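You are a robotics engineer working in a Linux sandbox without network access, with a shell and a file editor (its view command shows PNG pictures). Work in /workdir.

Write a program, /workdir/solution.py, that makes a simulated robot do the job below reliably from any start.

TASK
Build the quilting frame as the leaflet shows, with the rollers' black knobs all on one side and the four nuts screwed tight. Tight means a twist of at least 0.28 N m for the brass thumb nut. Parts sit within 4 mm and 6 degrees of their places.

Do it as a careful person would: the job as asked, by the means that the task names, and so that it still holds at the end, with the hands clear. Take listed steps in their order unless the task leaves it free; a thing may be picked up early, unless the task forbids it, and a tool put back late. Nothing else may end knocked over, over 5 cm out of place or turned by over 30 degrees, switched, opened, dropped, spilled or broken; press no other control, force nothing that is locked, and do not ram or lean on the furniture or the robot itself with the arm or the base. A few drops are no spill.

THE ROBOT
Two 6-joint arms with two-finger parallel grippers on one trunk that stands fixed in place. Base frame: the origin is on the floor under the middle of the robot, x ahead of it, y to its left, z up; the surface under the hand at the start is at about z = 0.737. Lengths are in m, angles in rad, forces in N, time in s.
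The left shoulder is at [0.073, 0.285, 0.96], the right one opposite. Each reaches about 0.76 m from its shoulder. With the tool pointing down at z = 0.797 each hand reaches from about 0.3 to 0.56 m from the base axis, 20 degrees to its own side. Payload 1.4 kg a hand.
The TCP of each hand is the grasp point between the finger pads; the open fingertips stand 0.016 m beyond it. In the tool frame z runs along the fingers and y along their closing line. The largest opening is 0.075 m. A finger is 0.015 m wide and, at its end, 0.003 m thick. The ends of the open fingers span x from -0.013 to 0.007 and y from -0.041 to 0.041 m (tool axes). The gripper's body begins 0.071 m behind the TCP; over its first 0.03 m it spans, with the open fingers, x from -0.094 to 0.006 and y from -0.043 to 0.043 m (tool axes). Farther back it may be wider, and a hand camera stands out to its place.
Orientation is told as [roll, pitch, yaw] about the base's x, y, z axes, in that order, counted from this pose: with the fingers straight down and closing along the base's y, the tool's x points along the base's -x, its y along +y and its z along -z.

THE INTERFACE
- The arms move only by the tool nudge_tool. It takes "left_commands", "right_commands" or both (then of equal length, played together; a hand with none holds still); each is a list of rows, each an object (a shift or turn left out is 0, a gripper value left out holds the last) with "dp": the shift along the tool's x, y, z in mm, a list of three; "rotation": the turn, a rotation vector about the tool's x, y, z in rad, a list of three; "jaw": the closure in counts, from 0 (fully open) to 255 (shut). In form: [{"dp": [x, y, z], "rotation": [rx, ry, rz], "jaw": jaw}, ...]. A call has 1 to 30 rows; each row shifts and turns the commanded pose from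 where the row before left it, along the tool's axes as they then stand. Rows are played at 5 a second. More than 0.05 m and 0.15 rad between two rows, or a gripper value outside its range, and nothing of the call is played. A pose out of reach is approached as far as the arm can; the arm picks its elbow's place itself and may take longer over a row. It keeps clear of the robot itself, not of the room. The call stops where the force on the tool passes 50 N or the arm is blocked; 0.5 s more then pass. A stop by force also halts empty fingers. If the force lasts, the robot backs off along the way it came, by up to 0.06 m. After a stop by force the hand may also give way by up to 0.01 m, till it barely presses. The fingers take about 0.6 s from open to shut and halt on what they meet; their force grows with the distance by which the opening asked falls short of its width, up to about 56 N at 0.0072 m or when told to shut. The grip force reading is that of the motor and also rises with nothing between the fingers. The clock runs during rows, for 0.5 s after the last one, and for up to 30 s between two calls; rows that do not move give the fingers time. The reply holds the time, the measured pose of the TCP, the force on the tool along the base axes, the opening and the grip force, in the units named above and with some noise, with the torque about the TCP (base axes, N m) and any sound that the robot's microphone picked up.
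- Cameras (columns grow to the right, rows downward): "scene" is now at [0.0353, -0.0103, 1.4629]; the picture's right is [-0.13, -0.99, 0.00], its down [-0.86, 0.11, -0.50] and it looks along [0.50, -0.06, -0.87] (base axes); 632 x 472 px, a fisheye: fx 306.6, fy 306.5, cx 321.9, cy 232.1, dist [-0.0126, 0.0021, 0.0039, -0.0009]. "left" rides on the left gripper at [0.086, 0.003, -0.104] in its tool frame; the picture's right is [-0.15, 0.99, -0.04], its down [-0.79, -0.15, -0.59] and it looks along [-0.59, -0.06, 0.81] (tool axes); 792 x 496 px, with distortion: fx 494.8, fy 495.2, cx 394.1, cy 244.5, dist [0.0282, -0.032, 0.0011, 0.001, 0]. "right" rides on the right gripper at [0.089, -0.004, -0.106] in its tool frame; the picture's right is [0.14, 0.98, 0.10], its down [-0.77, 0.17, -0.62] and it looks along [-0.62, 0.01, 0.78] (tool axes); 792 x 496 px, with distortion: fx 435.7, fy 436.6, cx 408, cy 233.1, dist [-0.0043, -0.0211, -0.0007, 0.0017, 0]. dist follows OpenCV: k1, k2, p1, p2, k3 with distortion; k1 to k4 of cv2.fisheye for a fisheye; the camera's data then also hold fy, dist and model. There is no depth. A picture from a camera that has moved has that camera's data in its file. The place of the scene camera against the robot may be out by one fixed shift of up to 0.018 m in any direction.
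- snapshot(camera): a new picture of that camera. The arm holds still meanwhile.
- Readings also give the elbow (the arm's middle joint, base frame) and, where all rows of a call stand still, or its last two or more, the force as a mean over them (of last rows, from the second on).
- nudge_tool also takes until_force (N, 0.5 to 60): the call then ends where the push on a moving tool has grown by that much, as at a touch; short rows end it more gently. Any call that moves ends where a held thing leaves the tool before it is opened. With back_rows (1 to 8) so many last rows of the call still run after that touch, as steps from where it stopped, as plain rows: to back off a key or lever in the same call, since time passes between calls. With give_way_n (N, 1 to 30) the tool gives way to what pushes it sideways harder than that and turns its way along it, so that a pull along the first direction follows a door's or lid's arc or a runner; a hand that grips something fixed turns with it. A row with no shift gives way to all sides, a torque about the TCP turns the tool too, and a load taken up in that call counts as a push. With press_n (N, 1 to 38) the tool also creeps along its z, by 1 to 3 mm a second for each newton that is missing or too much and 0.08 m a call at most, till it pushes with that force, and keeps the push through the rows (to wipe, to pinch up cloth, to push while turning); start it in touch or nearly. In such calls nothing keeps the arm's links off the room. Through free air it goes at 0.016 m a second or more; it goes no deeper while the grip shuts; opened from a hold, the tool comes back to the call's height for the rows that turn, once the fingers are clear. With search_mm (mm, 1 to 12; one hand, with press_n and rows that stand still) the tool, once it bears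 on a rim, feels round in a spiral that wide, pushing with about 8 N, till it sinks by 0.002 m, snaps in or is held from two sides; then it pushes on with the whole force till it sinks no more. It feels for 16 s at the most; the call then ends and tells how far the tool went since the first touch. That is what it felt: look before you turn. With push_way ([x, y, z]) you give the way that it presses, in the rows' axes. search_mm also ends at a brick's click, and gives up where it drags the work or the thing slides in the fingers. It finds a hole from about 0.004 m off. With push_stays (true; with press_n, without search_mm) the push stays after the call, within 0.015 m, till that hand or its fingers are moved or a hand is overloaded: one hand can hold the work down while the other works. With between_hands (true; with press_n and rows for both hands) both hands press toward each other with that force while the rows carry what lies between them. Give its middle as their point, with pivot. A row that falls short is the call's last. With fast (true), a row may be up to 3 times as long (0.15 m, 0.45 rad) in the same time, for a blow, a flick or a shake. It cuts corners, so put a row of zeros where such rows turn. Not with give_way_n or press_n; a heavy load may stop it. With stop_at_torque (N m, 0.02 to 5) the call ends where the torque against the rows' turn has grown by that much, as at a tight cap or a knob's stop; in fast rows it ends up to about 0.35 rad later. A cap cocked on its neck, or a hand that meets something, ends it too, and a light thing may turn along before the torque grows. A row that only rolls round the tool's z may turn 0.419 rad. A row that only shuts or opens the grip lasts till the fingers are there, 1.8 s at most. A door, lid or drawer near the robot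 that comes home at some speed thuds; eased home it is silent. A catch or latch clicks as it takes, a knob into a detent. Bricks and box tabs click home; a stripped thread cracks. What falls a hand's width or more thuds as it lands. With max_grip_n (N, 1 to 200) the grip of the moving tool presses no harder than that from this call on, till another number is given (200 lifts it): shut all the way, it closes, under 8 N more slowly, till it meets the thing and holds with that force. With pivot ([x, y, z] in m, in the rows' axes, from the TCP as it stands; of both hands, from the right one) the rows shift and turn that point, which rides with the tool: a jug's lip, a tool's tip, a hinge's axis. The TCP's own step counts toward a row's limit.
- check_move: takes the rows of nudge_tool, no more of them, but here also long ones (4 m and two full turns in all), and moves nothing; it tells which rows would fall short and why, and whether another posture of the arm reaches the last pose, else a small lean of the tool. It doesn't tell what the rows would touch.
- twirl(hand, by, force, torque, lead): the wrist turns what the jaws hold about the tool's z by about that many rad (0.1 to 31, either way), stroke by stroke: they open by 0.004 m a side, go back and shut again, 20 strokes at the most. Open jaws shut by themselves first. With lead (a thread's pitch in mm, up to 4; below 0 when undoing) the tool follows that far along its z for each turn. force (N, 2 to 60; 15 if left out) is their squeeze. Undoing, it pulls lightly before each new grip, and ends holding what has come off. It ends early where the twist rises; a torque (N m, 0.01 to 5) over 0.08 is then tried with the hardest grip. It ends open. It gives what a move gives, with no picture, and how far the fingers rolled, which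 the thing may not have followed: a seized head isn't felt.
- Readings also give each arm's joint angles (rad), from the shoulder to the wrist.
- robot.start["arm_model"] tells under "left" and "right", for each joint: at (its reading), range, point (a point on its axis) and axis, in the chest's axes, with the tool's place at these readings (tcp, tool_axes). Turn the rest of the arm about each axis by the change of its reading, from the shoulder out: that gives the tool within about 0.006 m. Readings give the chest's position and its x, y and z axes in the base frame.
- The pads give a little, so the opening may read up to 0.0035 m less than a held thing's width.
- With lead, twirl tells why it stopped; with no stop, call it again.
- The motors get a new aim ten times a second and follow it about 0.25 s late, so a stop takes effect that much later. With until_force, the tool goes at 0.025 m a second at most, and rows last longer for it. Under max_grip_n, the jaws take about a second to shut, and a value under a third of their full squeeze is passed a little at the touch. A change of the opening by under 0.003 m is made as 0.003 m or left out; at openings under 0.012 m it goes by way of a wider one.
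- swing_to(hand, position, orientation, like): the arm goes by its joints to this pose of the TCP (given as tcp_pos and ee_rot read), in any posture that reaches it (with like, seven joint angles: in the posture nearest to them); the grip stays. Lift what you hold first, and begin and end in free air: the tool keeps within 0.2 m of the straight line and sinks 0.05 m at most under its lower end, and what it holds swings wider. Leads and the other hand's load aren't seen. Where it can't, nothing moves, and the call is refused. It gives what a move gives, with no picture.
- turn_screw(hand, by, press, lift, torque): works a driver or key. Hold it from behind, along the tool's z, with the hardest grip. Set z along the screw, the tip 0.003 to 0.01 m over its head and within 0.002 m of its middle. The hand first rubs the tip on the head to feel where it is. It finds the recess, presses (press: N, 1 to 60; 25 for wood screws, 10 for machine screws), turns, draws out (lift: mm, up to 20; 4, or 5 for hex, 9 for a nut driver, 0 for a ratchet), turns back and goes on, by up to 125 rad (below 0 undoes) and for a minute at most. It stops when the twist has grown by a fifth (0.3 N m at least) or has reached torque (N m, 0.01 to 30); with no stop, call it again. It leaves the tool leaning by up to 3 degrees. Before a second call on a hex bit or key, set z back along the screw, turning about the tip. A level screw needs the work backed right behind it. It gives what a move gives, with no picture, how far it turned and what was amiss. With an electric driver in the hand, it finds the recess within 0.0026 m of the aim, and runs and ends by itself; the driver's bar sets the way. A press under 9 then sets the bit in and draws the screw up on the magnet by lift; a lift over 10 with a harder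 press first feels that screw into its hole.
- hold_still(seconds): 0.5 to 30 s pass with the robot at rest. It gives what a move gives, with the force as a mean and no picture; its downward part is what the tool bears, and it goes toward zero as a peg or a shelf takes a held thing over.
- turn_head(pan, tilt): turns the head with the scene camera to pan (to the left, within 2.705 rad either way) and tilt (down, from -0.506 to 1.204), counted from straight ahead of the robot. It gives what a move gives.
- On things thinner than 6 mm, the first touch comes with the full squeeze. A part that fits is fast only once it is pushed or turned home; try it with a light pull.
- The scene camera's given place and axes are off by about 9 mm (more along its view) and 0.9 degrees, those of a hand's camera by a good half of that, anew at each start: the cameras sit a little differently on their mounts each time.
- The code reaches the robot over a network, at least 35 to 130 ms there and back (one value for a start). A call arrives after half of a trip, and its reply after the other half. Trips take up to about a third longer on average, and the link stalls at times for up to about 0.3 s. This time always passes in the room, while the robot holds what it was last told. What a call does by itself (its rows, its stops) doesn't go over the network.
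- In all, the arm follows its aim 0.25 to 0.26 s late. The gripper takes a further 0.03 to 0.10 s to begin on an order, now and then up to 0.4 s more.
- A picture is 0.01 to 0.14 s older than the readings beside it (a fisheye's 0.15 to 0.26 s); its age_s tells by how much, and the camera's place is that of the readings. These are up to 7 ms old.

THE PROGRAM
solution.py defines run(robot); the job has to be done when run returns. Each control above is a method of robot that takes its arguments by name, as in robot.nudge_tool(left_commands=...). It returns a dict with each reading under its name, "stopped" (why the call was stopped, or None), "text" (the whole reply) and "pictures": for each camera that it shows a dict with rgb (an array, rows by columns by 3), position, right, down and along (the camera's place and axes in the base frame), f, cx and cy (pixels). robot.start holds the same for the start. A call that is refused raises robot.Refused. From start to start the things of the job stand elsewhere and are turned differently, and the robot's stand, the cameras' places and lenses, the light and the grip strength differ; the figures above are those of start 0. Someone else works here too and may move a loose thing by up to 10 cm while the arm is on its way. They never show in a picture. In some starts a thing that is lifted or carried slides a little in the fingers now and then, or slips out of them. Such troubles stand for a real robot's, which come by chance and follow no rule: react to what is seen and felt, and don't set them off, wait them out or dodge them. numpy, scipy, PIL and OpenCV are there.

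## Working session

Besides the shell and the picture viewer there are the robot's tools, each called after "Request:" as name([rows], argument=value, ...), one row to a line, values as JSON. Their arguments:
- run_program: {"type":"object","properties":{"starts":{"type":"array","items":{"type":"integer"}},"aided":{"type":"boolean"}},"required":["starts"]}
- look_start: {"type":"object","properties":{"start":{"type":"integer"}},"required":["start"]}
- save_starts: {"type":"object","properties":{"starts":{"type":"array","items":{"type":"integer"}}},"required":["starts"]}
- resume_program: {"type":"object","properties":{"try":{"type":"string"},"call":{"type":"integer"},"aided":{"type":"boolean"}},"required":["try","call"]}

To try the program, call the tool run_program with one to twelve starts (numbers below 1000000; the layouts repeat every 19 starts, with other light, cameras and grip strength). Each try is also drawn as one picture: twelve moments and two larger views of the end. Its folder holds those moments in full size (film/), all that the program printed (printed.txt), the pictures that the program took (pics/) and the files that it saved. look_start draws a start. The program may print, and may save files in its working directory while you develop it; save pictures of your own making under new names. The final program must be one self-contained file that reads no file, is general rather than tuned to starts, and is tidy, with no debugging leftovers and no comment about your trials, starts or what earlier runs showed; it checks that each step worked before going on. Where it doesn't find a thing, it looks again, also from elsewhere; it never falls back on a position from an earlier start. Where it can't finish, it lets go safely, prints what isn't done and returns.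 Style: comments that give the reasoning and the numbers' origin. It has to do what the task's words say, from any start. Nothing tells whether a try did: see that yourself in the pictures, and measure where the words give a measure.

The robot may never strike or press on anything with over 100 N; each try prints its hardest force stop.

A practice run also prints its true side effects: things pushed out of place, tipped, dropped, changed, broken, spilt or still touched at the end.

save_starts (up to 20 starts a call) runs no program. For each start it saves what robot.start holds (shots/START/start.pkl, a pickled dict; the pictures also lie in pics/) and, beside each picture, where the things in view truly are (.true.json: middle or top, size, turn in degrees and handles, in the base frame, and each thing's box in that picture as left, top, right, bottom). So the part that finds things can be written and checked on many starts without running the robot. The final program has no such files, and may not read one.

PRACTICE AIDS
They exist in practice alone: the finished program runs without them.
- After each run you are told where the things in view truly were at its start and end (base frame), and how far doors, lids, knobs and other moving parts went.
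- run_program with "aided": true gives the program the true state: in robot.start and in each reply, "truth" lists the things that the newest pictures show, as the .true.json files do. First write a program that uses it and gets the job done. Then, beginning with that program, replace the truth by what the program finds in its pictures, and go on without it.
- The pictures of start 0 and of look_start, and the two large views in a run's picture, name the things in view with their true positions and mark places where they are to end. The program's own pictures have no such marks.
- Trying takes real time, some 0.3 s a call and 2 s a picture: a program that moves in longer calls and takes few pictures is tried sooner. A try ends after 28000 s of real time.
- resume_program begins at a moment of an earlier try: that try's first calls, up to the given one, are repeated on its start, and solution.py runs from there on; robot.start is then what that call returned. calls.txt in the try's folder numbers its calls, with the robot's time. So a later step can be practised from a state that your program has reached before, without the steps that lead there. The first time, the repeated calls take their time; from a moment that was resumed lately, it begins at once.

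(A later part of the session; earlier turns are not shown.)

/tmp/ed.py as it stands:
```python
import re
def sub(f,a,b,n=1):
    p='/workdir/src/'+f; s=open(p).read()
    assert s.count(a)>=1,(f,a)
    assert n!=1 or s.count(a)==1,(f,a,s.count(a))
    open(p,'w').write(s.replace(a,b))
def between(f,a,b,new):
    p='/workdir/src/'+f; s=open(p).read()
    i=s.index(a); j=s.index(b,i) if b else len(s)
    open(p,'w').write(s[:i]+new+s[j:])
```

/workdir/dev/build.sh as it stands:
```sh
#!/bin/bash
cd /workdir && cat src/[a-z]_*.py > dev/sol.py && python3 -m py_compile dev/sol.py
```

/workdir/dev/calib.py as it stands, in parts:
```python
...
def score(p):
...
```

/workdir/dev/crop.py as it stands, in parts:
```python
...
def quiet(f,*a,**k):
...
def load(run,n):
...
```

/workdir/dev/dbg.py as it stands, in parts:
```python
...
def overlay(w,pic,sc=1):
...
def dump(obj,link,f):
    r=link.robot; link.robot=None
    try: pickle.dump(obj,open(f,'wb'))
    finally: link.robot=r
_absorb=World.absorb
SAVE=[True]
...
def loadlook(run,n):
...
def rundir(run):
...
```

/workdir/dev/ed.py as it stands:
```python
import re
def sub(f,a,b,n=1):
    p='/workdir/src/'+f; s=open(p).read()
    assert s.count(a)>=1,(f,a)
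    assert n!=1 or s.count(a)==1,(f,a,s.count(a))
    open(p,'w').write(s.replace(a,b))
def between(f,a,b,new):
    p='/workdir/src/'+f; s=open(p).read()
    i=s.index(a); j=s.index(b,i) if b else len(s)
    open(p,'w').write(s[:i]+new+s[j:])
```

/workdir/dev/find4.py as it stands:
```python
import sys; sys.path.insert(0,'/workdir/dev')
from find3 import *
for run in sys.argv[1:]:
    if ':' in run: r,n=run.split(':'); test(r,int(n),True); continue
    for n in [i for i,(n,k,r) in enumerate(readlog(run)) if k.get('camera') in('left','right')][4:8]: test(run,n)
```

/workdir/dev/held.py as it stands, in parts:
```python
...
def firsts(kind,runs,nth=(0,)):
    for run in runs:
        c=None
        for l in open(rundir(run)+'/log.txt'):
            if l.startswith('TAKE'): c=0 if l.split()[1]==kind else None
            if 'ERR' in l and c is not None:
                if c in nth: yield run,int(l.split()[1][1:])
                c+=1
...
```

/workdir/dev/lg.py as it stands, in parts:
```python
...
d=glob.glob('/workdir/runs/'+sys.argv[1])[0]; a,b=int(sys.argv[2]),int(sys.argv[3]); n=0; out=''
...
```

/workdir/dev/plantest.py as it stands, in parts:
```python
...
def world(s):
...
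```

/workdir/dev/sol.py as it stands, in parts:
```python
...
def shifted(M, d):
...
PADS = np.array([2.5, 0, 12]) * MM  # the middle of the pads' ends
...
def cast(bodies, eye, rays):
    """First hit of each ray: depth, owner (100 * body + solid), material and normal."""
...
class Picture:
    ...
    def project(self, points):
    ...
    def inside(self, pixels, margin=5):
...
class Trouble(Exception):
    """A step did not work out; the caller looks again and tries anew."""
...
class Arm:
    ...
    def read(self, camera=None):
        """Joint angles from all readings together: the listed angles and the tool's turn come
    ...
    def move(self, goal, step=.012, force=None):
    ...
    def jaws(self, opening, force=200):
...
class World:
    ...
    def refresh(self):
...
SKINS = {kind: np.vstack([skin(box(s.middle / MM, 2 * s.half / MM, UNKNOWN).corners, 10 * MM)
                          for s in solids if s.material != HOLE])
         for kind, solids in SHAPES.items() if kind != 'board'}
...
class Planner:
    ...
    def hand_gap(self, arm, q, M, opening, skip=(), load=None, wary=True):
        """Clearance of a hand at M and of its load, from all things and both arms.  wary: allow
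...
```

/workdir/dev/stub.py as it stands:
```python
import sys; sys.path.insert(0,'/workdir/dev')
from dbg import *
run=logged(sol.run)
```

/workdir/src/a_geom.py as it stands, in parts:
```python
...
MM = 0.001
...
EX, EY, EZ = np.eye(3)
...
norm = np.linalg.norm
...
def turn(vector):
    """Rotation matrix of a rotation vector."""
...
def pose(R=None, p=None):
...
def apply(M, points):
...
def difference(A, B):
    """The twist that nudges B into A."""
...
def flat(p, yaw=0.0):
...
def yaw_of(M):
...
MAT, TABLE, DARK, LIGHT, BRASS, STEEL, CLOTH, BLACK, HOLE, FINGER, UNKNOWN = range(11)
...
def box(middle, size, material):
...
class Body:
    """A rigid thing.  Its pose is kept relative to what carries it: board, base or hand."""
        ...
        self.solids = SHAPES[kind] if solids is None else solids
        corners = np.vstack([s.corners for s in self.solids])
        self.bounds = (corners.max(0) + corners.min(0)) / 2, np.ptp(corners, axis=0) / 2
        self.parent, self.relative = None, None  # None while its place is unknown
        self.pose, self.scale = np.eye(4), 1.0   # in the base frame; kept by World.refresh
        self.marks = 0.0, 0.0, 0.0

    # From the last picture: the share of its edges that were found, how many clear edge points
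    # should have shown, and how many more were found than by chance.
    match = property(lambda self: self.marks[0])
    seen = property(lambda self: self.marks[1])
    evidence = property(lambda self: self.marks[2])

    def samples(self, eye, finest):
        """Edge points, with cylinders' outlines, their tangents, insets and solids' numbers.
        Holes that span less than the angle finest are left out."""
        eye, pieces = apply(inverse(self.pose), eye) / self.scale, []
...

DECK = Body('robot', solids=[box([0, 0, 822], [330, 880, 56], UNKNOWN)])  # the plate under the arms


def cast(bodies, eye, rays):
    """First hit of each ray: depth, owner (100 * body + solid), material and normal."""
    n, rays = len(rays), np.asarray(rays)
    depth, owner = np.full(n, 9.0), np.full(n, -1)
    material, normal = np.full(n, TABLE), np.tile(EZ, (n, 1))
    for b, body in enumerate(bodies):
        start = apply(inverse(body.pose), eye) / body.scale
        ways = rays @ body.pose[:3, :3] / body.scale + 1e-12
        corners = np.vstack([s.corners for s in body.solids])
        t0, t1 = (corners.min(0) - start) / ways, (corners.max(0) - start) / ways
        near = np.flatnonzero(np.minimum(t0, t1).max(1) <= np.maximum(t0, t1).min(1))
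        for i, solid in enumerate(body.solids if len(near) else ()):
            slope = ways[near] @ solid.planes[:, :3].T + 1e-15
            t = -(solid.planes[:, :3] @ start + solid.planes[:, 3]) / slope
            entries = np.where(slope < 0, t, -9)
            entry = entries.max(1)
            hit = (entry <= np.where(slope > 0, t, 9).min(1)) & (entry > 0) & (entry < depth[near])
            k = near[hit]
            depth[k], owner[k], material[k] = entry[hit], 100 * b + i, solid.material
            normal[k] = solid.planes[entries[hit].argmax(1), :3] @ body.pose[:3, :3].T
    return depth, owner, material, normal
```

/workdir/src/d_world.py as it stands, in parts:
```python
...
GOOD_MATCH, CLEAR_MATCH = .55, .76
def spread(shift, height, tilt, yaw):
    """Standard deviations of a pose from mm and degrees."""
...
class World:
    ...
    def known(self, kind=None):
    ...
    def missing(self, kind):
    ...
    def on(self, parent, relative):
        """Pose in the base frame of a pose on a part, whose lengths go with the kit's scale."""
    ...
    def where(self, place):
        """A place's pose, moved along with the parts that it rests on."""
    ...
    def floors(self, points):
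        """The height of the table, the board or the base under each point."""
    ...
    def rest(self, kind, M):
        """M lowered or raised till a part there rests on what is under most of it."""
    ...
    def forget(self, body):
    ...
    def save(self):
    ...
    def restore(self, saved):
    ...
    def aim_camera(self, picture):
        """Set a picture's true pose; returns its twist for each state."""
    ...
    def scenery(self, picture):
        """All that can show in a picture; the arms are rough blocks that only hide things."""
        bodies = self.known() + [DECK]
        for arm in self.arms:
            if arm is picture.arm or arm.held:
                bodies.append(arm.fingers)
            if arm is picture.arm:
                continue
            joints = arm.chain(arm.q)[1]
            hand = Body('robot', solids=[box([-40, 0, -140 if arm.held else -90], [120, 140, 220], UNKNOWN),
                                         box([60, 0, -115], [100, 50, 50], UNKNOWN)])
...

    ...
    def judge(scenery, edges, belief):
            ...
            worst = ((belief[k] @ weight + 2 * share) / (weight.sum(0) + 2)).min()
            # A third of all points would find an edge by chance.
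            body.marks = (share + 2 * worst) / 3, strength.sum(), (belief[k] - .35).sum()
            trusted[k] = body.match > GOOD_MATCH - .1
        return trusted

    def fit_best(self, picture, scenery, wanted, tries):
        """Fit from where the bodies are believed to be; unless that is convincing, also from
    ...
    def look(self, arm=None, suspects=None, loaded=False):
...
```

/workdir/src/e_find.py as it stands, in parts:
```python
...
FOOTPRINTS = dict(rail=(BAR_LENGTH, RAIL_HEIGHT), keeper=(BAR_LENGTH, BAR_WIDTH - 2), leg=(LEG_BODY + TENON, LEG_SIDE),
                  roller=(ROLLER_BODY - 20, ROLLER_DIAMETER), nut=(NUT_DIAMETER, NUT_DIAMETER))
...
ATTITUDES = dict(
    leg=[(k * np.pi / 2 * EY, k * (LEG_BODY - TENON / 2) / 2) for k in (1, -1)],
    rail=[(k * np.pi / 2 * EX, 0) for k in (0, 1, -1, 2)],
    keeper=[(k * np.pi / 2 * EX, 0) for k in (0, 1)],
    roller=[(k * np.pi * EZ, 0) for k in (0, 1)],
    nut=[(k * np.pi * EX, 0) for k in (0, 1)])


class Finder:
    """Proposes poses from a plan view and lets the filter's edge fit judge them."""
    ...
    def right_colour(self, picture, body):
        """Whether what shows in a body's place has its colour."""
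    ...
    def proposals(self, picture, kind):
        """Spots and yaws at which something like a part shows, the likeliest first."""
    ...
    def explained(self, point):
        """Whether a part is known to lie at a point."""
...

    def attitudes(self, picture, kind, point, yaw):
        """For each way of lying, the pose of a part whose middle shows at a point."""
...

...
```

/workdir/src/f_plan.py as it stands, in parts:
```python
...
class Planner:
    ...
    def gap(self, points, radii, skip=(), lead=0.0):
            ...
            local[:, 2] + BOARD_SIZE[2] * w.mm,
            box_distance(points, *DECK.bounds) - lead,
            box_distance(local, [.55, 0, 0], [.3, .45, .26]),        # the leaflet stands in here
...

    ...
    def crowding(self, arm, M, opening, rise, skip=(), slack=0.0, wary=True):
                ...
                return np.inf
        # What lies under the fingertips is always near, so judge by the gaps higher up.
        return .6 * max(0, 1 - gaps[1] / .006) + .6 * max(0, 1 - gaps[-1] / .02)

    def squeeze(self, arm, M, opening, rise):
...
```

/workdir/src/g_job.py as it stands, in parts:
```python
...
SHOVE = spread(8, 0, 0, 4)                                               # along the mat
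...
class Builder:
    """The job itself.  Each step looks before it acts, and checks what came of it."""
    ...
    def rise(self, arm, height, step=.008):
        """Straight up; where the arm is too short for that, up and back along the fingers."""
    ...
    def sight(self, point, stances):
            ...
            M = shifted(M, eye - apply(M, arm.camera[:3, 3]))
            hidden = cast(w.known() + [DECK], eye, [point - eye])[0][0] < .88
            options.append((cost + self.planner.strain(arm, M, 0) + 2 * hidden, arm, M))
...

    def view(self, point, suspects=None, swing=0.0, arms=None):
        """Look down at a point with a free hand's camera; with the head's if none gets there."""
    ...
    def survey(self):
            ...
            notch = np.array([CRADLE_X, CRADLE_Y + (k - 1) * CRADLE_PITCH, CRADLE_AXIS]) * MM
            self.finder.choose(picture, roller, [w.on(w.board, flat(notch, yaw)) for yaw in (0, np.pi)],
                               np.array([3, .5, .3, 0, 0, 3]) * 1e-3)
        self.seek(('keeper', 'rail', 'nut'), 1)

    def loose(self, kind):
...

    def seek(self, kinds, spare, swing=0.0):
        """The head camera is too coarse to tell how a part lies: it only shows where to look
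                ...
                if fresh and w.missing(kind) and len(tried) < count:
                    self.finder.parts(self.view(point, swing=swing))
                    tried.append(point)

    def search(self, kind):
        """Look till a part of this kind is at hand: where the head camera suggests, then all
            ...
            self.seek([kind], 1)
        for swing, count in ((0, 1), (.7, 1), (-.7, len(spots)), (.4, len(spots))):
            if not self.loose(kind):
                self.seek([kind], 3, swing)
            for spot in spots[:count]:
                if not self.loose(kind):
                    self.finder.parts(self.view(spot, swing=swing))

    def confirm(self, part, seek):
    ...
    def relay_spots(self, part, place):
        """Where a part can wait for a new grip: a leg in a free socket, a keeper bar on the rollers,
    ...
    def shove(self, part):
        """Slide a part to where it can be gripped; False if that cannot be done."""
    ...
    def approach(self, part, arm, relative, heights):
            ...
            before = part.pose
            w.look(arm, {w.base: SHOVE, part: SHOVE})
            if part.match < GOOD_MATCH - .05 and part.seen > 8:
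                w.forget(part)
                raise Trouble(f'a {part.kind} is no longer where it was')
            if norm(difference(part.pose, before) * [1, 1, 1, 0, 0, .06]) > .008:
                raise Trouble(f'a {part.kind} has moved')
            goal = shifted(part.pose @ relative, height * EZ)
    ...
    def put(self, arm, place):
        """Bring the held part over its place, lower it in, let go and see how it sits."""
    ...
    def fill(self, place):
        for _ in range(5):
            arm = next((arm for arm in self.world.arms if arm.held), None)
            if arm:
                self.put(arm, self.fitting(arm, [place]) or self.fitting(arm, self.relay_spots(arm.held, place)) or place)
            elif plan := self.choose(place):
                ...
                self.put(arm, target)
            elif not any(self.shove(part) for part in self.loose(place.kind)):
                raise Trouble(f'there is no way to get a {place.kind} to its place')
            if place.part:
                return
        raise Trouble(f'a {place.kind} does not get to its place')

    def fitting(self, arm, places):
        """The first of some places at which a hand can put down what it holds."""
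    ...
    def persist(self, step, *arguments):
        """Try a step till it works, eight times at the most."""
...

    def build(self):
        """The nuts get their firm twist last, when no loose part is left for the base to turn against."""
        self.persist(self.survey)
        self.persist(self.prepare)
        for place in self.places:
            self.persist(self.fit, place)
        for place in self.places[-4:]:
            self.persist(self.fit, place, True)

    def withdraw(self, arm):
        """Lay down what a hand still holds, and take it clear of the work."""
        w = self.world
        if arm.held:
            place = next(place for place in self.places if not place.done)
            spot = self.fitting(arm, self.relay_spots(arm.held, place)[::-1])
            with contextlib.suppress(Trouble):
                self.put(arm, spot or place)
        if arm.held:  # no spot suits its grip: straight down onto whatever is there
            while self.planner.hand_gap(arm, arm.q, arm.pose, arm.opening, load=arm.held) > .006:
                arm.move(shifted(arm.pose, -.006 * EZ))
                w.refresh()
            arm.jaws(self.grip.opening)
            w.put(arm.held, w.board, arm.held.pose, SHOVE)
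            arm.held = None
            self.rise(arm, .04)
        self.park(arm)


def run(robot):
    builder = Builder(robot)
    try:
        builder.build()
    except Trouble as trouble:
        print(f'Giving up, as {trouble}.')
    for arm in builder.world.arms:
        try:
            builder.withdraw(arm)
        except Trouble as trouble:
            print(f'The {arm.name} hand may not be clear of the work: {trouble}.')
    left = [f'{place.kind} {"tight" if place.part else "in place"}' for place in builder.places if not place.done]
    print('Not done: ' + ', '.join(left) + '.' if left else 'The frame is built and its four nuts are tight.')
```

```bash
cd /workdir && while [ ! -f /tmp/s1.pkl ]; do sleep 5; done; cat /tmp/f1.txt; cat > /tmp/ev.py <<'E'
import pickle,numpy as np
D=pickle.load(open('/tmp/s1.pkl','rb'))+pickle.load(open('/tmp/s2.pkl','rb'))
ok=lambda h:h['kind']==h['tk'] and h['d']<.035 and abs(h['dt'])<20
print(len(D),sum(any(map(ok,H)) for *_,H in D))
def ev(name,score,show=False,col=True):
    bad=[];mar=[]
    for run,n,p,H in D:
        H=[h for h in H if h['col'] or not col]
        R=[h for h in H if ok(h)]; W=[h for h in H if not ok(h)]
        if R and W:
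            r=max(R,key=score); x=max(W,key=score); mar.append((score(r)-score(x))/(abs(score(r))+abs(score(x))))
            if score(x)>score(r)*.9: bad.append((run[4:],n,r['kind'],r['att'],'%.2f %.0f h%.2f f%.2f'%(r['match'],score(r),r['hid'],r['far']),x['kind'],x['att'],'%.2f %.0f'%(x['match'],score(x))))
    mar=np.array(mar); print(name,'n',len(mar),'wrong',(mar<0).sum(),'close',len(bad),'pct',np.percentile(mar,[2,5,10,25,50]).round(2))
    if show:
        for b in bad: print('   ',*b)
for col in (True,False):
  ev('old',lambda h:(h['match']-.5)*np.sqrt(h['seen']),col=col)
  ev('match',lambda h:h['match'],col=col)
  for c in (.35,.45,.55): ev('c%.2f'%c,lambda h:(h['bel']-c).sum(),col=col)
  ev('llr',lambda h:((.7+1.3*h['st'])*(h['bel']-.38-.24*h['st'])).sum(),col=col)
  ev('llr2',lambda h:((h['bel']-.4-.25*h['st'])).sum(),col,col=col)
  ev('llr3',lambda h:((h['bel']-.45-.25*h['st'])).sum(),col=col)
  ev('mean',lambda h:((h['bel']-.4-.25*h['st'])).sum()/np.sqrt(len(h['st'])),col=col)
E
python3 /tmp/ev.py
```

```text
332 191
old n 154 wrong 2 close 5 pct [0.03 0.1  0.13 0.2  0.36]
match n 154 wrong 7 close 25 pct [-0.    0.01  0.04  0.06  0.12]
c0.35 n 154 wrong 5 close 13 pct [-0.03  0.04  0.07  0.15  0.25]
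c0.45 n 154 wrong 4 close 6 pct [-0.02  0.07  0.11  0.2   0.33]
c0.55 n 154 wrong 3 close 6 pct [0.01 0.09 0.18 0.28 0.53]
llr n 154 wrong 4 close 5 pct [-0.03  0.12  0.19  0.3   0.51]
llr2 n 154 wrong 3 close 5 pct [0.02 0.13 0.24 0.34 0.64]
    start85 24 keeper 0 0.89 25 h0.00 f0.37 rail 0 0.67 27
    start62 20 keeper 0 0.70 4 h0.60 f0.70 keeper 1 0.61 8
    start62 20 nut 0 0.83 11 h0.00 f0.40 nut 1 0.81 11
    start62 26 keeper 0 0.66 1 h0.59 f0.70 keeper 1 0.57 7
    start96 17 nut 0 0.77 8 h0.00 f0.42 nut 1 0.75 8
llr3 n 154 wrong 2 close 2 pct [0.07 0.16 0.3  0.45 0.96]
mean n 154 wrong 2 close 3 pct [0.06 0.11 0.18 0.31 0.62]
old n 164 wrong 5 close 9 pct [-0.02  0.05  0.11  0.19  0.35]
match n 164 wrong 11 close 33 pct [-0.01 -0.    0.02  0.06  0.11]
c0.35 n 164 wrong 18 close 26 pct [-0.24 -0.15 -0.    0.1   0.23]
c0.45 n 164 wrong 10 close 13 pct [-0.19 -0.06  0.08  0.13  0.3 ]
c0.55 n 164 wrong 7 close 11 pct [-0.11  0.01  0.13  0.25  0.45]
llr n 164 wrong 10 close 11 pct [-0.2  -0.08  0.14  0.25  0.45]
llr2 n 164 wrong 9 close 11 pct [-0.1  -0.02  0.16  0.32  0.54]
llr3 n 164 wrong 4 close 6 pct [-0.01  0.08  0.22  0.43  0.82]
mean n 164 wrong 4 close 8 pct [-0.01  0.06  0.15  0.31  0.54]
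```

```bash
cd /workdir && cat > /tmp/ev2.py <<'E'
import pickle,numpy as np
D=pickle.load(open('/tmp/s1.pkl','rb'))+pickle.load(open('/tmp/s2.pkl','rb'))
ok=lambda h:h['kind']==h['tk'] and h['d']<.035 and abs(h['dt'])<20
sc=lambda h:((h['bel']-.45-.25*h['st'])).sum()
rows=[]
for run,n,p,H in D:
    H=[h for h in H if h['col'] and h['seen']>12 and h['match']>.52]
    if not H: continue
    h=max(H,key=sc); rows.append((ok(h),sc(h),run[9:],n,h['kind'],h['att'],'m%.2f seen%.0f hid%.2f far%.2f L%d d%.0f dt%.0f %s'%(h['match'],h['seen'],h['hid'],h['far'],h['leans'],h['d']*1000,h['dt'],h['tk'])))
for r in sorted(rows):
    if not r[0] or (r[1]<14 and r[4]!='nut') or r[1]<6: print(r[0],'%.0f'%r[1],*r[2:])
print(len(rows))
E
python3 /tmp/ev2.py
```

```text
False -12 62 17 keeper 1 m0.56 seen72 hid0.00 far0.47 L0 d23 dt90 keeper
False -5 77 18 rail 2 m0.52 seen14 hid0.08 far0.66 L1 d91 dt86 rail
False -2 65 22 rail 2 m0.52 seen82 hid0.00 far0.48 L0 d45 dt90 rail
False -2 62 26 keeper 1 m0.53 seen37 hid0.07 far0.74 L1 d77 dt89 keeper
False 0 62 20 keeper 1 m0.58 seen37 hid0.04 far0.74 L1 d75 dt87 keeper
False 1 76 23 nut 1 m0.70 seen29 hid0.00 far0.51 L0 d5 dt180 nut
False 2 65 26 keeper 0 m0.80 seen13 hid0.50 far0.33 L1 d73 dt7 keeper
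False 3 91 16 rail 0 m0.61 seen96 hid0.10 far0.57 L1 d44 dt2 rail
False 3 65 17 keeper 1 m0.70 seen24 hid0.47 far0.42 L1 d31 dt-12 rail
False 4 62 26 keeper 1 m0.57 seen35 hid0.60 far0.69 L0 d13 dt90 keeper
False 5 62 20 keeper 1 m0.61 seen35 hid0.61 far0.69 L0 d11 dt90 keeper
False 6 62 20 rail 2 m0.78 seen76 hid0.30 far0.56 L0 d7 dt90 rail
False 6 86 23 rail 3 m0.66 seen32 hid0.26 far0.45 L0 d1 dt180 rail
False 7 86 23 rail 3 m0.66 seen32 hid0.27 far0.45 L0 d1 dt180 rail
True 4 65 26 keeper 0 m0.79 seen13 hid0.47 far0.30 L1 d34 dt7 keeper
True 6 73 25 nut 0 m0.71 seen57 hid0.00 far0.27 L0 d1 dt0 nut
True 6 96 17 nut 0 m0.77 seen50 hid0.00 far0.42 L0 d1 dt0 nut
True 9 62 26 keeper 0 m0.85 seen38 hid0.45 far0.66 L0 d1 dt0 keeper
True 10 91 16 keeper 0 m0.85 seen46 hid0.33 far0.36 L0 d1 dt0 keeper
True 10 62 20 keeper 0 m0.87 seen39 hid0.44 far0.66 L0 d2 dt0 keeper
True 12 118 21 rail 1 m0.62 seen13 hid0.47 far0.64 L0 d30 dt0 rail
True 14 73 19 keeper 0 m0.76 seen73 hid0.40 far0.48 L0 d1 dt0 keeper
True 14 76 23 keeper 0 m0.89 seen62 hid0.41 far0.37 L0 d1 dt0 keeper
199
```

```bash
cd /workdir && python3 - <<'E'
import sys; sys.path.insert(0,'dev')
from ed import *
sub('d_world.py','''            # A third of all points would find an edge by chance.
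            body.marks = (share + 2 * worst) / 3, strength.sum(), (belief[k] - .35).sum()
''','''            # A nearly right shape still finds 45 % of its faint edges and 70 % of its clear ones.
            body.marks = (share + 2 * worst) / 3, strength.sum(), (belief[k] - .45 - .25 * strength).sum()
''')
sub('a_geom.py','and how many more were found than by chance.','and how many more were found than a wrong shape would find.')
between('e_find.py','    def attitudes(self',None,'''    def guesses(self, picture, body, point, yaw):
        """For each way of lying: the body, its pose if its middle shows at a point, and its spread."""
        w, eye, kind = self.world, picture.pose[:3, 3], body.kind
        for vector, offset in ATTITUDES[kind]:
            M = pose(turn(yaw * EZ) @ turn(vector), point)
            for _ in range(2):  # slide along the ray to the height at which it rests
                middle = eye + (point - eye) * (M[2, 3] - eye[2]) / (point[2] - eye[2])
                M = w.rest(kind, pose(M[:3, :3], middle - turn(yaw * EZ)[:, 0] * offset * w.mm))
            outline = apply(M, SKINS[kind] * w.scale)
            leans = np.ptp(w.floors(outline)) > MM  # it lies across the board's or the base's rim
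            if picture.inside(picture.project(outline), 0).mean() > .97 or body.relative is not None:
                yield body, M, spread(5, .5 + 3 * leans, 6 * leans, 0 if kind == 'nut' else 2.5)

    def choose(self, picture, guesses, needed):
        """Adopt the guess with the most evidence, if that is more than needed."""
        w = self.world
        before = best = w.save()
        for body, M, deviations in list(guesses):
            w.restore(before)
            w.put(body, w.board, M, deviations)
            w.fit_best(picture, w.scenery(picture), [body], 6 if deviations[3] else 3)
            print('         try', body.kind, M[:2, 3].round(2).tolist(), np.round(body.marks, 2).tolist(), self.right_colour(picture, body))
            if body.match > GOOD_MATCH - .05 and body.evidence > needed and self.right_colour(picture, body):
                best, needed = w.save(), body.evidence + 2  # the likelier ways of lying come first
        w.restore(best)
        w.aim_camera(picture)

    def parts(self, picture):
        """Seek all missing parts in a hand's picture.  In some light the two kinds of bar look
        much alike, so both are tried wherever one of them may lie."""
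        w, tried = self.world, []
        for kind in (kind for kind in FOOTPRINTS if w.missing(kind)):
            alike = BARS if kind in BARS else (kind,)
            spots = (spot for spot in self.proposals(picture, kind) if not self.explained(spot[0])
                     and all(kinds != alike or norm(spot[0] - point) > .01 for kinds, point in tried))
            for point, yaw in itertools.islice(spots, len(w.missing(kind)) + 2):
                tried.append((alike, point))
                bodies = [w.missing(k)[0] for k in alike if w.missing(k) and w.missing(kind)]
                self.choose(picture, [guess for body in bodies for guess in self.guesses(picture, body, point, yaw)],
                            PROOF / (2 if kind == 'nut' else 1))

    def review(self, picture, part):
        """From close by, make sure on which face a bar or a nut lies."""
        if part.kind in (*BARS, 'nut'):
            guesses = self.guesses(picture, part, part.pose[:3, 3], yaw_of(part.pose))
            self.choose(picture, guesses, 1.3 * max(part.evidence, 0) + PROOF / 2)
''')
sub('e_find.py','''    nut=[(k * np.pi * EX, 0) for k in (0, 1)])
''','''    nut=[(k * np.pi * EX, 0) for k in (0, 1)])
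BARS = 'keeper', 'rail'
PROOF = 8  # evidence of a find: wrong ones stay under 7, a part in full view has 15 to 80, a nut 10
''')
sub('g_job.py','''            self.finder.choose(picture, roller, [w.on(w.board, flat(notch, yaw)) for yaw in (0, np.pi)],
                               np.array([3, .5, .3, 0, 0, 3]) * 1e-3)
''','''            self.finder.choose(picture, [(roller, w.on(w.board, flat(notch, yaw)), np.array([3, .5, .3, 0, 0, 3]) * 1e-3)
                                         for yaw in (0, np.pi)], PROOF)
''')
E
bash dev/build.sh
python3 dev/find4.py 028_start118:36 028_start61:41 028_start62:22 021_start85:24 028_start62:20| cut -c1-150 | grep -v 'False' | awk -F'[][,]' '!/try/ || $5>0.5' | sed 's/^ *try//' | grep .
cat > /tmp/t2.py <<'E'
import sys; sys.path.insert(0,'/workdir/dev')
from crop import *
for n in (23,25):
    w,pic=quiet(load,'028_start73',n); print(n,pic.pose[:3,3]*1000,pic.arm.pose[:3,3]*1000,[(b.pose[:3,3]*1000,b.marks) for b in w.known('rail')])
    im=overlay(w,pic); e=np.array([[.165,y,.85] for y in np.arange(-.44,.44,.004)]); e=e[(e-pic.pose[:3,3])@pic.pose[:3,2]>.005]
    for p in pic.project(e): cv2.circle(im,tuple((pic.size-1-p).clip(-9999,9999).astype(int).tolist()),3,(255,255,0),-1)
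    cv2.imwrite('/tmp/o%d.png'%n,im)
E
python3 /tmp/t2.py; python3 dev/lg.py 028_start73 15 32;  python3 dev/mont.py pics/a.png 2 1 /tmp/o23.png /tmp/o25.png /tmp/f_73_19.png runs/028_start73/dbg/0027.jpg
```

```text
028_start118 36 r miss-r[312 360] 7s
 rail [0.63, 0.22] [0.52, 51.6, -2.15] True
 rail [0.63, 0.22] [0.51, 21.75, 2.34] True
 rail [0.72, -0.17] [0.63, 71.05, 8.89] True
 rail [0.72, -0.23] [0.51, 44.85, -10.18] True
028_start61 41 r miss-r[309 306] 8s
 rail [0.73, -0.13] [0.72, 89.35, 43.74] True
 rail [0.73, -0.13] [0.61, 77.95, 5.45] True
 rail [0.63, 0.22] [0.55, 35.6, -1.59] True
 rail [0.63, 0.22] [0.57, 34.6, 0.35] True
 rail [0.63, 0.22] [0.53, 8.35, 1.96] True
 rail [0.63, 0.22] [0.52, 31.0, -4.36] True
028_start62 22 r n n 3s
 rail [0.34, 0.04] [0.55, 43.35, 23.1] True
 rail [0.34, 0.04] [0.73, 49.2, 48.82] True
 nut [0.43, 0.1] [0.79, 50.8, 6.83] True
 nut [0.43, 0.1] [0.7, 55.2, 2.67] True
 nut [0.43, -0.02] [0.86, 49.8, 10.44] True
 nut [0.43, -0.02] [0.64, 54.0, -0.06] True
021_start85 24 r k 9s
 rail [0.52, -0.11] [0.86, 170.85, 58.93] True
 rail [0.52, -0.11] [0.63, 162.2, -3.45] True
 rail [0.52, -0.11] [0.68, 145.15, 10.23] True
 keeper [0.59, -0.18] [0.89, 88.04, 18.75] True
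 keeper [0.59, -0.18] [0.71, 44.46, 2.67] True
 rail [0.59, -0.18] [0.67, 186.35, 14.82] True
 rail [0.59, -0.18] [0.75, 80.8, 15.69] True
 rail [0.64, 0.03] [0.58, 12.77, -1.31] True
 rail [0.64, 0.03] [0.71, 3.65, 0.29] True
 rail [0.64, 0.03] [0.69, 12.08, 0.76] True
028_start62 20 r!BAD(7,90) miss-r[354 322] k miss-k[464  53] n n n n 11s
 rail [0.48, -0.23] [0.76, 76.8, 10.5] True
 rail [0.48, -0.23] [0.52, 97.9, -14.02] True
 keeper [0.52, -0.32] [0.87, 39.3, 10.22] True
 keeper [0.52, -0.31] [0.53, 49.12, -5.32] True
 keeper [0.53, -0.37] [0.84, 24.4, 6.1] True
 keeper [0.53, -0.36] [0.61, 34.97, 4.13] True
 keeper [0.6, -0.38] [0.61, 33.0, 2.53] True
 keeper [0.6, -0.37] [0.58, 26.03, 2.74] True
 nut [0.41, -0.09] [0.84, 49.8, 9.4] True
 nut [0.41, -0.09] [0.75, 36.8, 4.43] True
 nut [0.43, 0.1] [0.81, 49.8, 7.78] True
 nut [0.43, 0.1] [0.81, 52.8, 7.8] True
 nut [0.43, -0.02] [0.85, 50.5, 9.35] True
 nut [0.43, -0.02] [0.79, 47.5, 6.72] True
 nut [0.4, -0.15] [0.89, 52.5, 11.31] True
 nut [0.4, -0.15] [0.82, 33.1, 6.17] True
23 [134.6  30.6 911.9] [233.4  47.9 821.5] [(array([409.9, 308.2, 764.8]), (np.float64(0.8133051639591026), np.float64(77.54999999999997), np.float64(34.36046645843048))), (array([230.5,  60.6, 761.3]), (np.float64(0.5738484910424121), np.float64(116.69999999999999), np.float64(-20.280101065277847)))]
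25 [133.3  27.6 889.9] [233.2  42.5 800.2] [(array([410. , 308.3, 764.4]), (np.float64(0.8243215861011809), np.float64(16.450000000000003), np.float64(12.67691001095515))), (array([230.5,  60.6, 761. ]), (np.float64(0.028671337865170416), np.float64(78.6), np.float64(-62.94913570688203)))]

look #15 scene cam 1.9mm 0.15deg leg2:0.62/43
look #17 right cam 1.1mm 0.05deg rol8:0.65/12
look #19 right cam 0.7mm 0.27deg leg2:0.79/72[0.2 -0.1 0.][-0.1 -0. 1.1]
TAKE early 2.44 left 7.80 0.02
look #23 left cam 5.1mm 0.67deg boa0:0.73/20[-0. 0.3 -2.4][0. 0. 0.1] rai7:0.55/130[-0.7 -1.2 2.][-0.4 -0.8 -0.4] rol8:0.58/8
look #25 left cam 0.3mm 0.11deg boa0:0.15/14 rai7:0.03/80
Trying again, as a rail is no longer where it was.
look #28 scene cam 1.0mm 0.06deg leg2:0.58/43
look #29 scene cam 0.4mm 0.03deg leg2:0.59/43
look #32 left cam 0.7mm 0.28deg
missing runs/028_start73/dbg/0027.jpg[ WARN:0@0.029] global loadsave.cpp:275 findDecoder imread_('runs/028_start73/dbg/0027.jpg'): can't open/read file: check file path/integrity
```

View /workdir/pics/a.png

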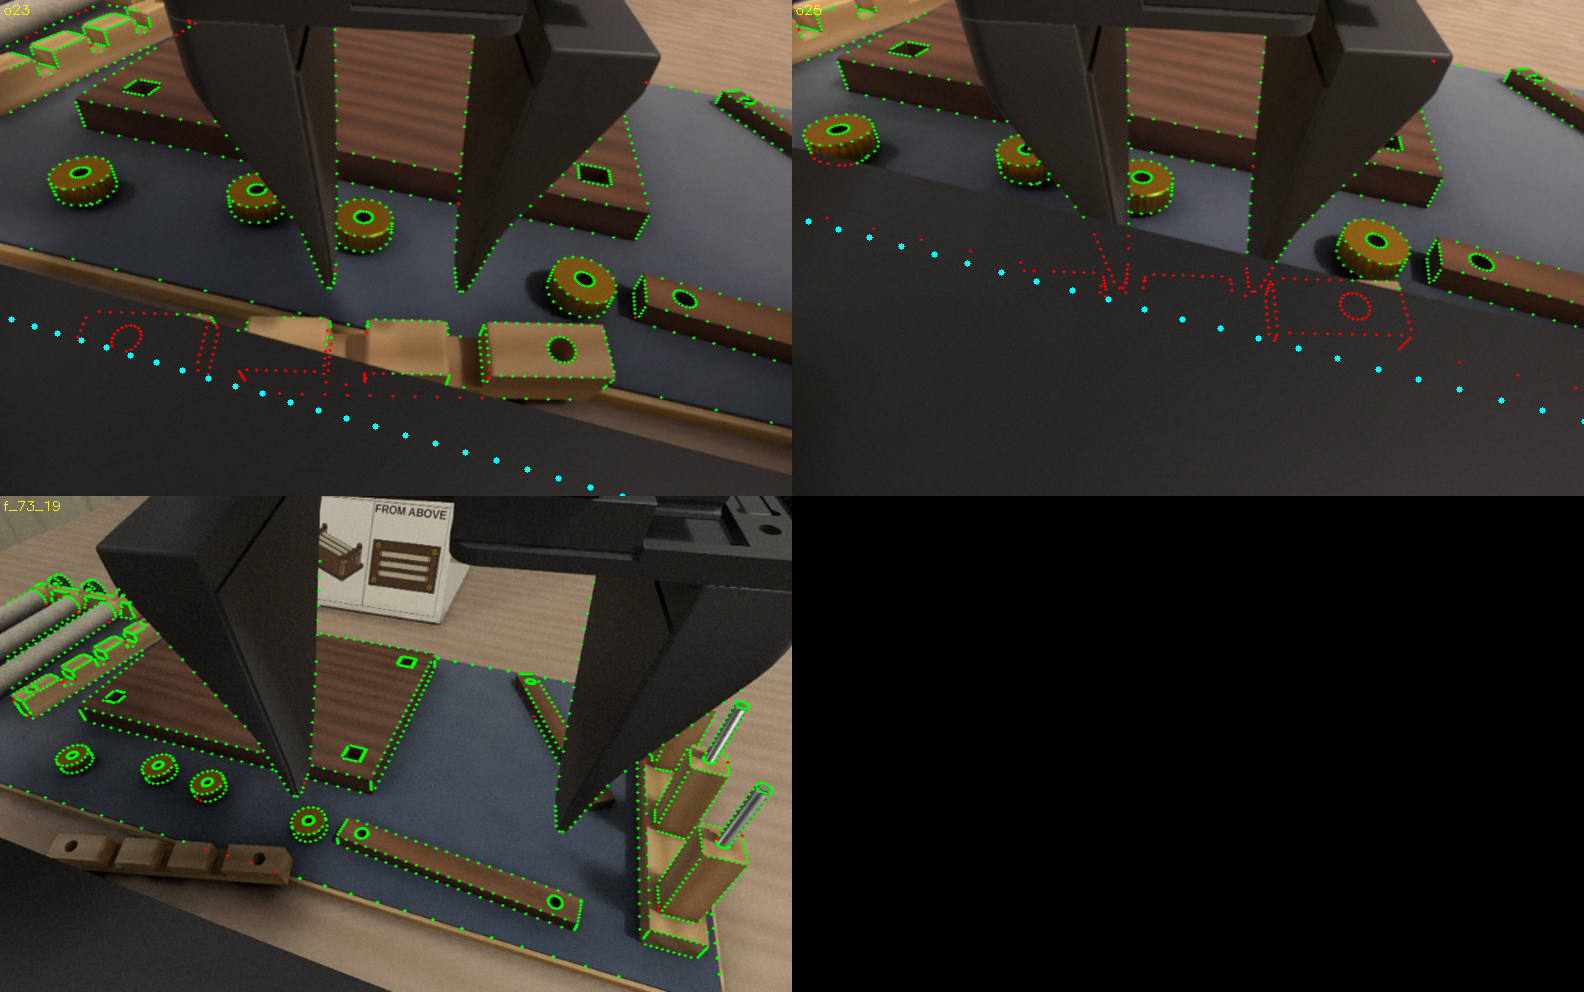

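```bash
cd /workdir && python3 - <<'E'
import sys; sys.path.insert(0,'dev')
from ed import *
sub('a_geom.py','''DECK = Body('robot', solids=[box([0, 0, 822], [330, 880, 56], UNKNOWN)])  # the plate under the arms
''','''# The plate under the arms; and with 15 mm added all round, as what it may hide from a camera.
DECK = box([0, 0, 822], [330, 880, 56], UNKNOWN)
DECK_SCREEN = Body('robot', solids=[box(DECK.middle / MM, 2 * (DECK.half / MM + 15), UNKNOWN)])
''')
sub('d_world.py','self.known() + [DECK]','self.known() + [DECK_SCREEN]')
sub('g_job.py','w.known() + [DECK]','w.known() + [DECK_SCREEN]')
sub('f_plan.py','*DECK.bounds','DECK.middle, DECK.half')
sub('a_geom.py','''            hit = (entry <= np.where(slope > 0, t, 9).min(1)) & (entry > 0) & (entry < depth[near])
''','''            hit = (entry <= np.where(slope > 0, t, 9).min(1)) & (entry > 0) & (entry < depth[near])
''')
sub('e_find.py','def parts(self, picture):','def parts(self, picture, proof=PROOF):')
sub('e_find.py','''                            PROOF / (2 if kind''','''                            proof / (2 if kind''')
sub('g_job.py','''                    self.finder.parts(self.view(spot, swing=swing))
''','''                    self.finder.parts(self.view(spot, swing=swing), proof)
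''')
sub('g_job.py','''        for swing, count in ((0, 1), (.7, 1), (-.7, len(spots)), (.4, len(spots))):
            if not self.loose(kind):
                self.seek([kind], 3, swing)
''','''        for swing, count, proof in ((0, 1, PROOF), (.7, 1, PROOF), (-.7, None, .7 * PROOF), (.4, None, .4 * PROOF)):
            if not self.loose(kind):
                self.seek([kind], 3, swing, proof)
''')
sub('g_job.py','def seek(self, kinds, spare, swing=0.0):','def seek(self, kinds, spare, swing=0.0, proof=PROOF):')
sub('g_job.py','self.finder.parts(self.view(point, swing=swing))','self.finder.parts(self.view(point, swing=swing), proof)')
sub('g_job.py','''            w.look(arm, {w.base: SHOVE, part: SHOVE})
            if part.match < GOOD_MATCH - .05 and part.seen > 8:
                w.forget(part)
                raise Trouble(f'a {part.kind} is no longer where it was')
            if norm(difference(part.pose, before) * [1, 1, 1, 0, 0, .06]) > .008:
''','''            picture = w.look(arm, {w.base: SHOVE, part: SHOVE})
            if part.match < GOOD_MATCH - .05 and part.seen > 8:
                w.forget(part)
                raise Trouble(f'a {part.kind} is no longer where it was')
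            if height == heights[0]:
                self.finder.review(picture, part)
            if norm(difference(part.pose, before) * [1, 1, 1, .02, .02, .06]) > .008:
''')
E
bash dev/build.sh
cat > /tmp/t3.py <<'E'
import sys,re,io,contextlib; sys.path.insert(0,'/workdir/dev')
from crop import *
for run in sys.argv[1:]:
    want=None; o=run
    for l in open(rundir(run)+'/log.txt'):
        if l.startswith('TAKE') and not re.search('leg|roller',l): want=1
        m=re.search(r'look #(\d+) (left|right)',l)
        if m and want:
            want=None; n=int(m.group(1)); w,pic,a,k=loadlook(run,n); quiet(dbg._absorb,w,pic,*a,**k)
            part=[b for b in (a[0] or {}) if b.kind!='base']
            if not part: continue
            part=part[0]; M=part.pose; ev=part.evidence; m0=part.match; buf=io.StringIO()
            with contextlib.redirect_stdout(buf): Finder(w).review(pic,part)
            evs=[round(float(x)) for x in re.findall(r', (-?[\d.]+)\] (?:True|False)',buf.getvalue())]
            o+=' | %s%d %.2f %.0f %s%s'%(part.kind[0],n,m0,ev,str(evs).replace(' ',''),' FLIP' if norm(difference(part.pose,M)*[1,1,1,.02,.02,.06])>.008 else '')
    print(o,flush=True)
E
(python3 /tmp/t3.py 023_start116 023_start121 023_start126 028_start61 028_start118 028_start73 > /tmp/a1.txt 2>&1 &); python3 /tmp/t3.py 023_start128 023_start131 023_start132 028_start65 028_start96 022_start95 022_start97; cat /tmp/a1.txt
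```

```text
023_start128 | r199 0.78 21 [21,-7,-5,9] | r241 0.86 35 [36,-5,-6,11] | k362 0.86 6 [6,-8] | k395 0.86 15 [15,-9] | n426 0.00 -40 [-39,-53] | n436 0.83 9 [9,-13] | n593 0.82 10 [11,-17] | n607 0.86 11 [11,-14] | n752 0.81 8 [9,-16]
023_start131
023_start132 | r151 0.85 36 [36,-13,-59,10] | r177 0.00 -105 [-106,-61,-66,-33] | r187 0.84 33 [34,-16,-15,9] | k302 0.86 7 [8,-1] | k337 0.89 13 [13,-2] | n364 0.85 10 [10,-12] | n511 0.81 9 [9,-14] | n638 0.87 11 [11,-12] | n784 0.85 10 [10,-13]
028_start65 | r26 0.70 48 [-57,6,48,-23]
028_start96 | r28 0.78 46 [46,-34,-63,-7]
022_start95
022_start97
023_start116 | r154 0.84 25 [27,-5,-10,9] | r187 0.83 35 [36,20,13,12] | k309 0.77 9 [9,-28] | k331 0.82 9 [0,-2] | k358 0.03 -52 [-54,-34] | k368 0.85 13 [13,-13] | n398 0.83 10 [10,-13] | n563 0.84 10 [10,-17] | n768 0.84 10 [10,-15] | n780 0.84 9 [9,-14] | n927 0.85 10 [10,-12]
023_start121 | r156 0.84 34 [35,-45,-12,10] | r188 0.80 31 [34,-5,-6,12] | k309 0.87 11 [11,-7] | k332 0.86 15 [-3,1] | k359 0.88 11 [11,-9] | n393 0.83 9 [9,1] | n536 0.86 11 [11,-17] | n709 0.88 10 [11,0] | n834 0.83 10 [10,-15]
```

```bash
cd /workdir && cat /tmp/a1.txt | tail -4; python3 - <<'E'
import sys; sys.path.insert(0,'dev')
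from ed import *
between('g_job.py','    def build(self):','\n\ndef run(robot)','''    def build(self):
        """The nuts get their firm twist last, when no loose part is left for the base to turn against."""
        self.persist(self.survey)
        try:
            self.persist(self.prepare)
        except Trouble as trouble:
            print(f'Going on with a rail not laid ready, as {trouble}.')
            self.persist(self.recover)
            self.persist(self.empty_hands)
        for place in self.places:
            self.persist(self.fit, place)
        for place in self.places[-4:]:
            self.persist(self.fit, place, True)

    def empty_hands(self):
        """Lay down what a hand still holds."""
        w, arm = self.world, self.holder()
        if arm:
            place = next(place for place in self.places if place.kind == arm.held.kind and not place.part)
            spot = self.fitting(arm, self.relay_spots(arm.held, place)[::-1])
            with contextlib.suppress(Trouble):
                if spot:
                    self.put(arm, spot)
        if arm and arm.held:  # no spot suits its grip: straight down onto whatever is there
            while self.planner.hand_gap(arm, arm.q, arm.pose, arm.opening, load=arm.held) > .006:
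                arm.move(shifted(arm.pose, -.006 * EZ))
                w.refresh()
            arm.jaws(self.grip.opening)
            w.put(arm.held, w.board, arm.held.pose, SHOVE)
            arm.held = None
            self.rise(arm, .04)
''')
between('g_job.py','def run(robot)',None,'''def run(robot):
    builder = Builder(robot)
    try:
        builder.build()
    except Trouble as trouble:
        print(f'Giving up, as {trouble}.')
    try:
        builder.persist(builder.empty_hands)
        builder.persist(builder.stand_back)
    except Trouble as trouble:
        print(f'The hands may not be clear of the work, as {trouble}.')
    left = [f'{place.kind} {"tight" if place.part else "in place"}' for place in builder.places if not place.done]
    print('Not done: ' + ', '.join(left) + '.' if left else 'The frame is built and its four nuts are tight.')
''')
sub('g_job.py','''            arm = next((arm for arm in self.world.arms if arm.held), None)
            if arm:
''','''            if arm := self.holder():
''')
sub('g_job.py','''            elif not any(self.shove(part) for part in self.loose(place.kind)):
''','''            elif not any(self.shove(part) for part in self.loose(place.kind)):
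                for part in self.loose(place.kind):  # perhaps they lie otherwise than it seemed
                    self.finder.review(self.view(part.pose[:3, 3], {part: SHOVE}), part)
''')
sub('g_job.py','''    def fitting(self, arm, places):''','''    def holder(self):
        return next((arm for arm in self.world.arms if arm.held), None)

    def fitting(self, arm, places):''')
sub('g_job.py','''        for _ in range(5):
            self.search('rail')
''','''        self.empty_hands()
        for _ in range(5):
            self.search('rail')
''')
E
bash dev/build.sh; cp dev/stub.py solution.py
(timeout 570 python3 dev/mock.py 2 1 6 9 > /tmp/mock2.txt 2>&1 &) ; timeout 570 python3 dev/mock.py 3 10 14 > /tmp/mock3.txt 2>&1; sleep 5; cat /tmp/mock2.txt /tmp/mock3.txt
```

```text
023_start126 | r436 0.85 59 [59,-11,-66,4] | r469 0.81 24 [26,-7,-6,6] | k578 0.87 10 [10,-7] | k600 0.87 14 [-7,1] | k732 0.88 14 [14,-9]
028_start61 | r27 0.76 41 [42,-48,-61,12]
028_start118 | r26 0.55 21 [-72,23,-29,-62]
028_start73 | r23 0.00 0 [0,0,0,0] | r40 0.00 0 [0,0,0,0] | r57 0.00 0 [0,0,0,0] | r70 0.00 0 [0,0,0,0] | r87 0.00 0 [0,0,0,0] | r103 0.00 0 [0,0,0,0] | r116 0.89 2 [2,3,0,0] | r133 0.00 0 [0,0,0,0]
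Trying again, as a rail slipped out of the fingers.
! dropped roller 1.0
Trying again, as a roller slipped out of the fingers.
Trying again, as there is no way to get a roller to its place.
Trying again, as there is no way to get a roller to its place.
Trying again, as there is no way to get a roller to its place.
Trying again, as there is no way to get a roller to its place.
Trying again, as there is no way to get a roller to its place.
Trying again, as there is no way to get a roller to its place.
Trying again, as there is no way to get a roller to its place.
Giving up, as there is no way to get a roller to its place.
Not done: roller in place, keeper in place, keeper in place, nut in place, nut in place, nut in place, nut in 
real 236 s, cpu 232 s
robot time 651.0000000000143
! dropped keeper 1.0
Trying again, as a keeper slipped out of the fingers.
Trying again, as there is no way to get a keeper to its place.
Trying again, as there is no way to get a keeper to its place.
Trying again, as there is no way to get a keeper to its place.
Trying again, as there is no way to get a keeper to its place.
Trying again, as there is no way to get a keeper to its place.
Trying again, as there is no way to get a keeper to its place.
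Trying again, as there is no way to get a keeper to its place.
Giving up, as there is no way to get a keeper to its place.
Not done: keeper in place, nut in place, nut in place, nut in place, nut in place.
real 263 s, cpu 260 s
robot time 735.2000000000289
```

```bash
cd /workdir && python3 - <<'E'
import sys; sys.path.insert(0,'dev')
from ed import *
sub('f_plan.py','''        # What lies under the fingertips is always near, so judge by the gaps higher up.
        return .6 * max(0, 1 - gaps[1] / .006) + .6 * max(0, 1 - gaps[-1] / .02)
''','''        eye = apply(M, arm.camera[:3, 3]) + .02 * EZ
        blind = cast([DECK_SCREEN], eye, [apply(M, PADS) - eye])[0][0] < 1
        # What lies under the fingertips is always near, so judge by the gaps higher up.
        return .6 * max(0, 1 - gaps[1] / .006) + .6 * max(0, 1 - gaps[-1] / .02) + .8 * blind
''')
E
bash dev/build.sh; cp dev/stub.py solution.py; timeout 500 python3 dev/dry.py rail 16 5 2>&1 | tail -12; rm -rf runs/00[3-9]_* runs/01[0-9]_* runs/020_*; df -h . | tail -1; du -sh runs/023_start116; du -sh runs/023_start116/*
```

```text
16 rai:l/t5/w28/r79(11s)>(-34,-49,y-57) | rai:l/t15/w19/r82 rai:r/t15/w19/r31
5 rai:r/t8/w23/r39(43s)>>(-8,24,y145) | rai:l/t38/w19/r38 rai:r/t38/w19/r72
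/dev/vda        252G   46G   36G  57% /
6.6G	runs/023_start116
28K	runs/023_start116/calls.txt
6.5G	runs/023_start116/dbg
2.6M	runs/023_start116/film
1.3M	runs/023_start116/film.png
4.4M	runs/023_start116/log.pkl
36K	runs/023_start116/log.txt
123M	runs/023_start116/pics
4.0K	runs/023_start116/printed.txt
4.0K	runs/023_start116/solution.py
```

```bash
cd /workdir && python3 - <<'E'
p='dev/dbg.py'; s=open(p).read()
s=s.replace('''    r=link.robot; link.robot=None
    try: pickle.dump(obj,open(f,'wb'))
    finally: link.robot=r
''','''    r=link.robot; link.robot=None; b=getattr(obj[0],'builder',None)
    if b: keep=b.finder.newest,b.planner.memo; b.finder.newest,b.planner.memo=(None,None),{}
    try: pickle.dump(obj,open(f,'wb'))
    finally:
        link.robot=r
        if b: b.finder.newest,b.planner.memo=keep
''')
open(p,'w').write(s)
E
rm -f runs/023_*/dbg/*.pkl; du -sh runs/* | sort -h | tail -4; du -sh /tmp/mock*; rm -rf /tmp/mock?/ /tmp/mock??/; df -h . | tail -1; timeout 100 python3 dev/mock.py 2; ls -la /tmp/mock2/dbg | tail -3
```

```text
277M	runs/028_start65
288M	runs/028_start61
765M	runs/027_start4
1.3G	runs/028_start73
578M	/tmp/mock0
2.3G	/tmp/mock2
4.0K	/tmp/mock2.txt
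3.8G	/tmp/mock3
4.0K	/tmp/mock3.txt
/dev/vda        252G  6.1G   76G   8% /
-rw-r--r-- 1 agent agent  30456 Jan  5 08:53 0232.jpg
-rw-r--r-- 1 agent agent 957627 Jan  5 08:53 0232.pkl
-rw-r--r-- 1 agent agent 956629 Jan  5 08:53 0234.pkl
```

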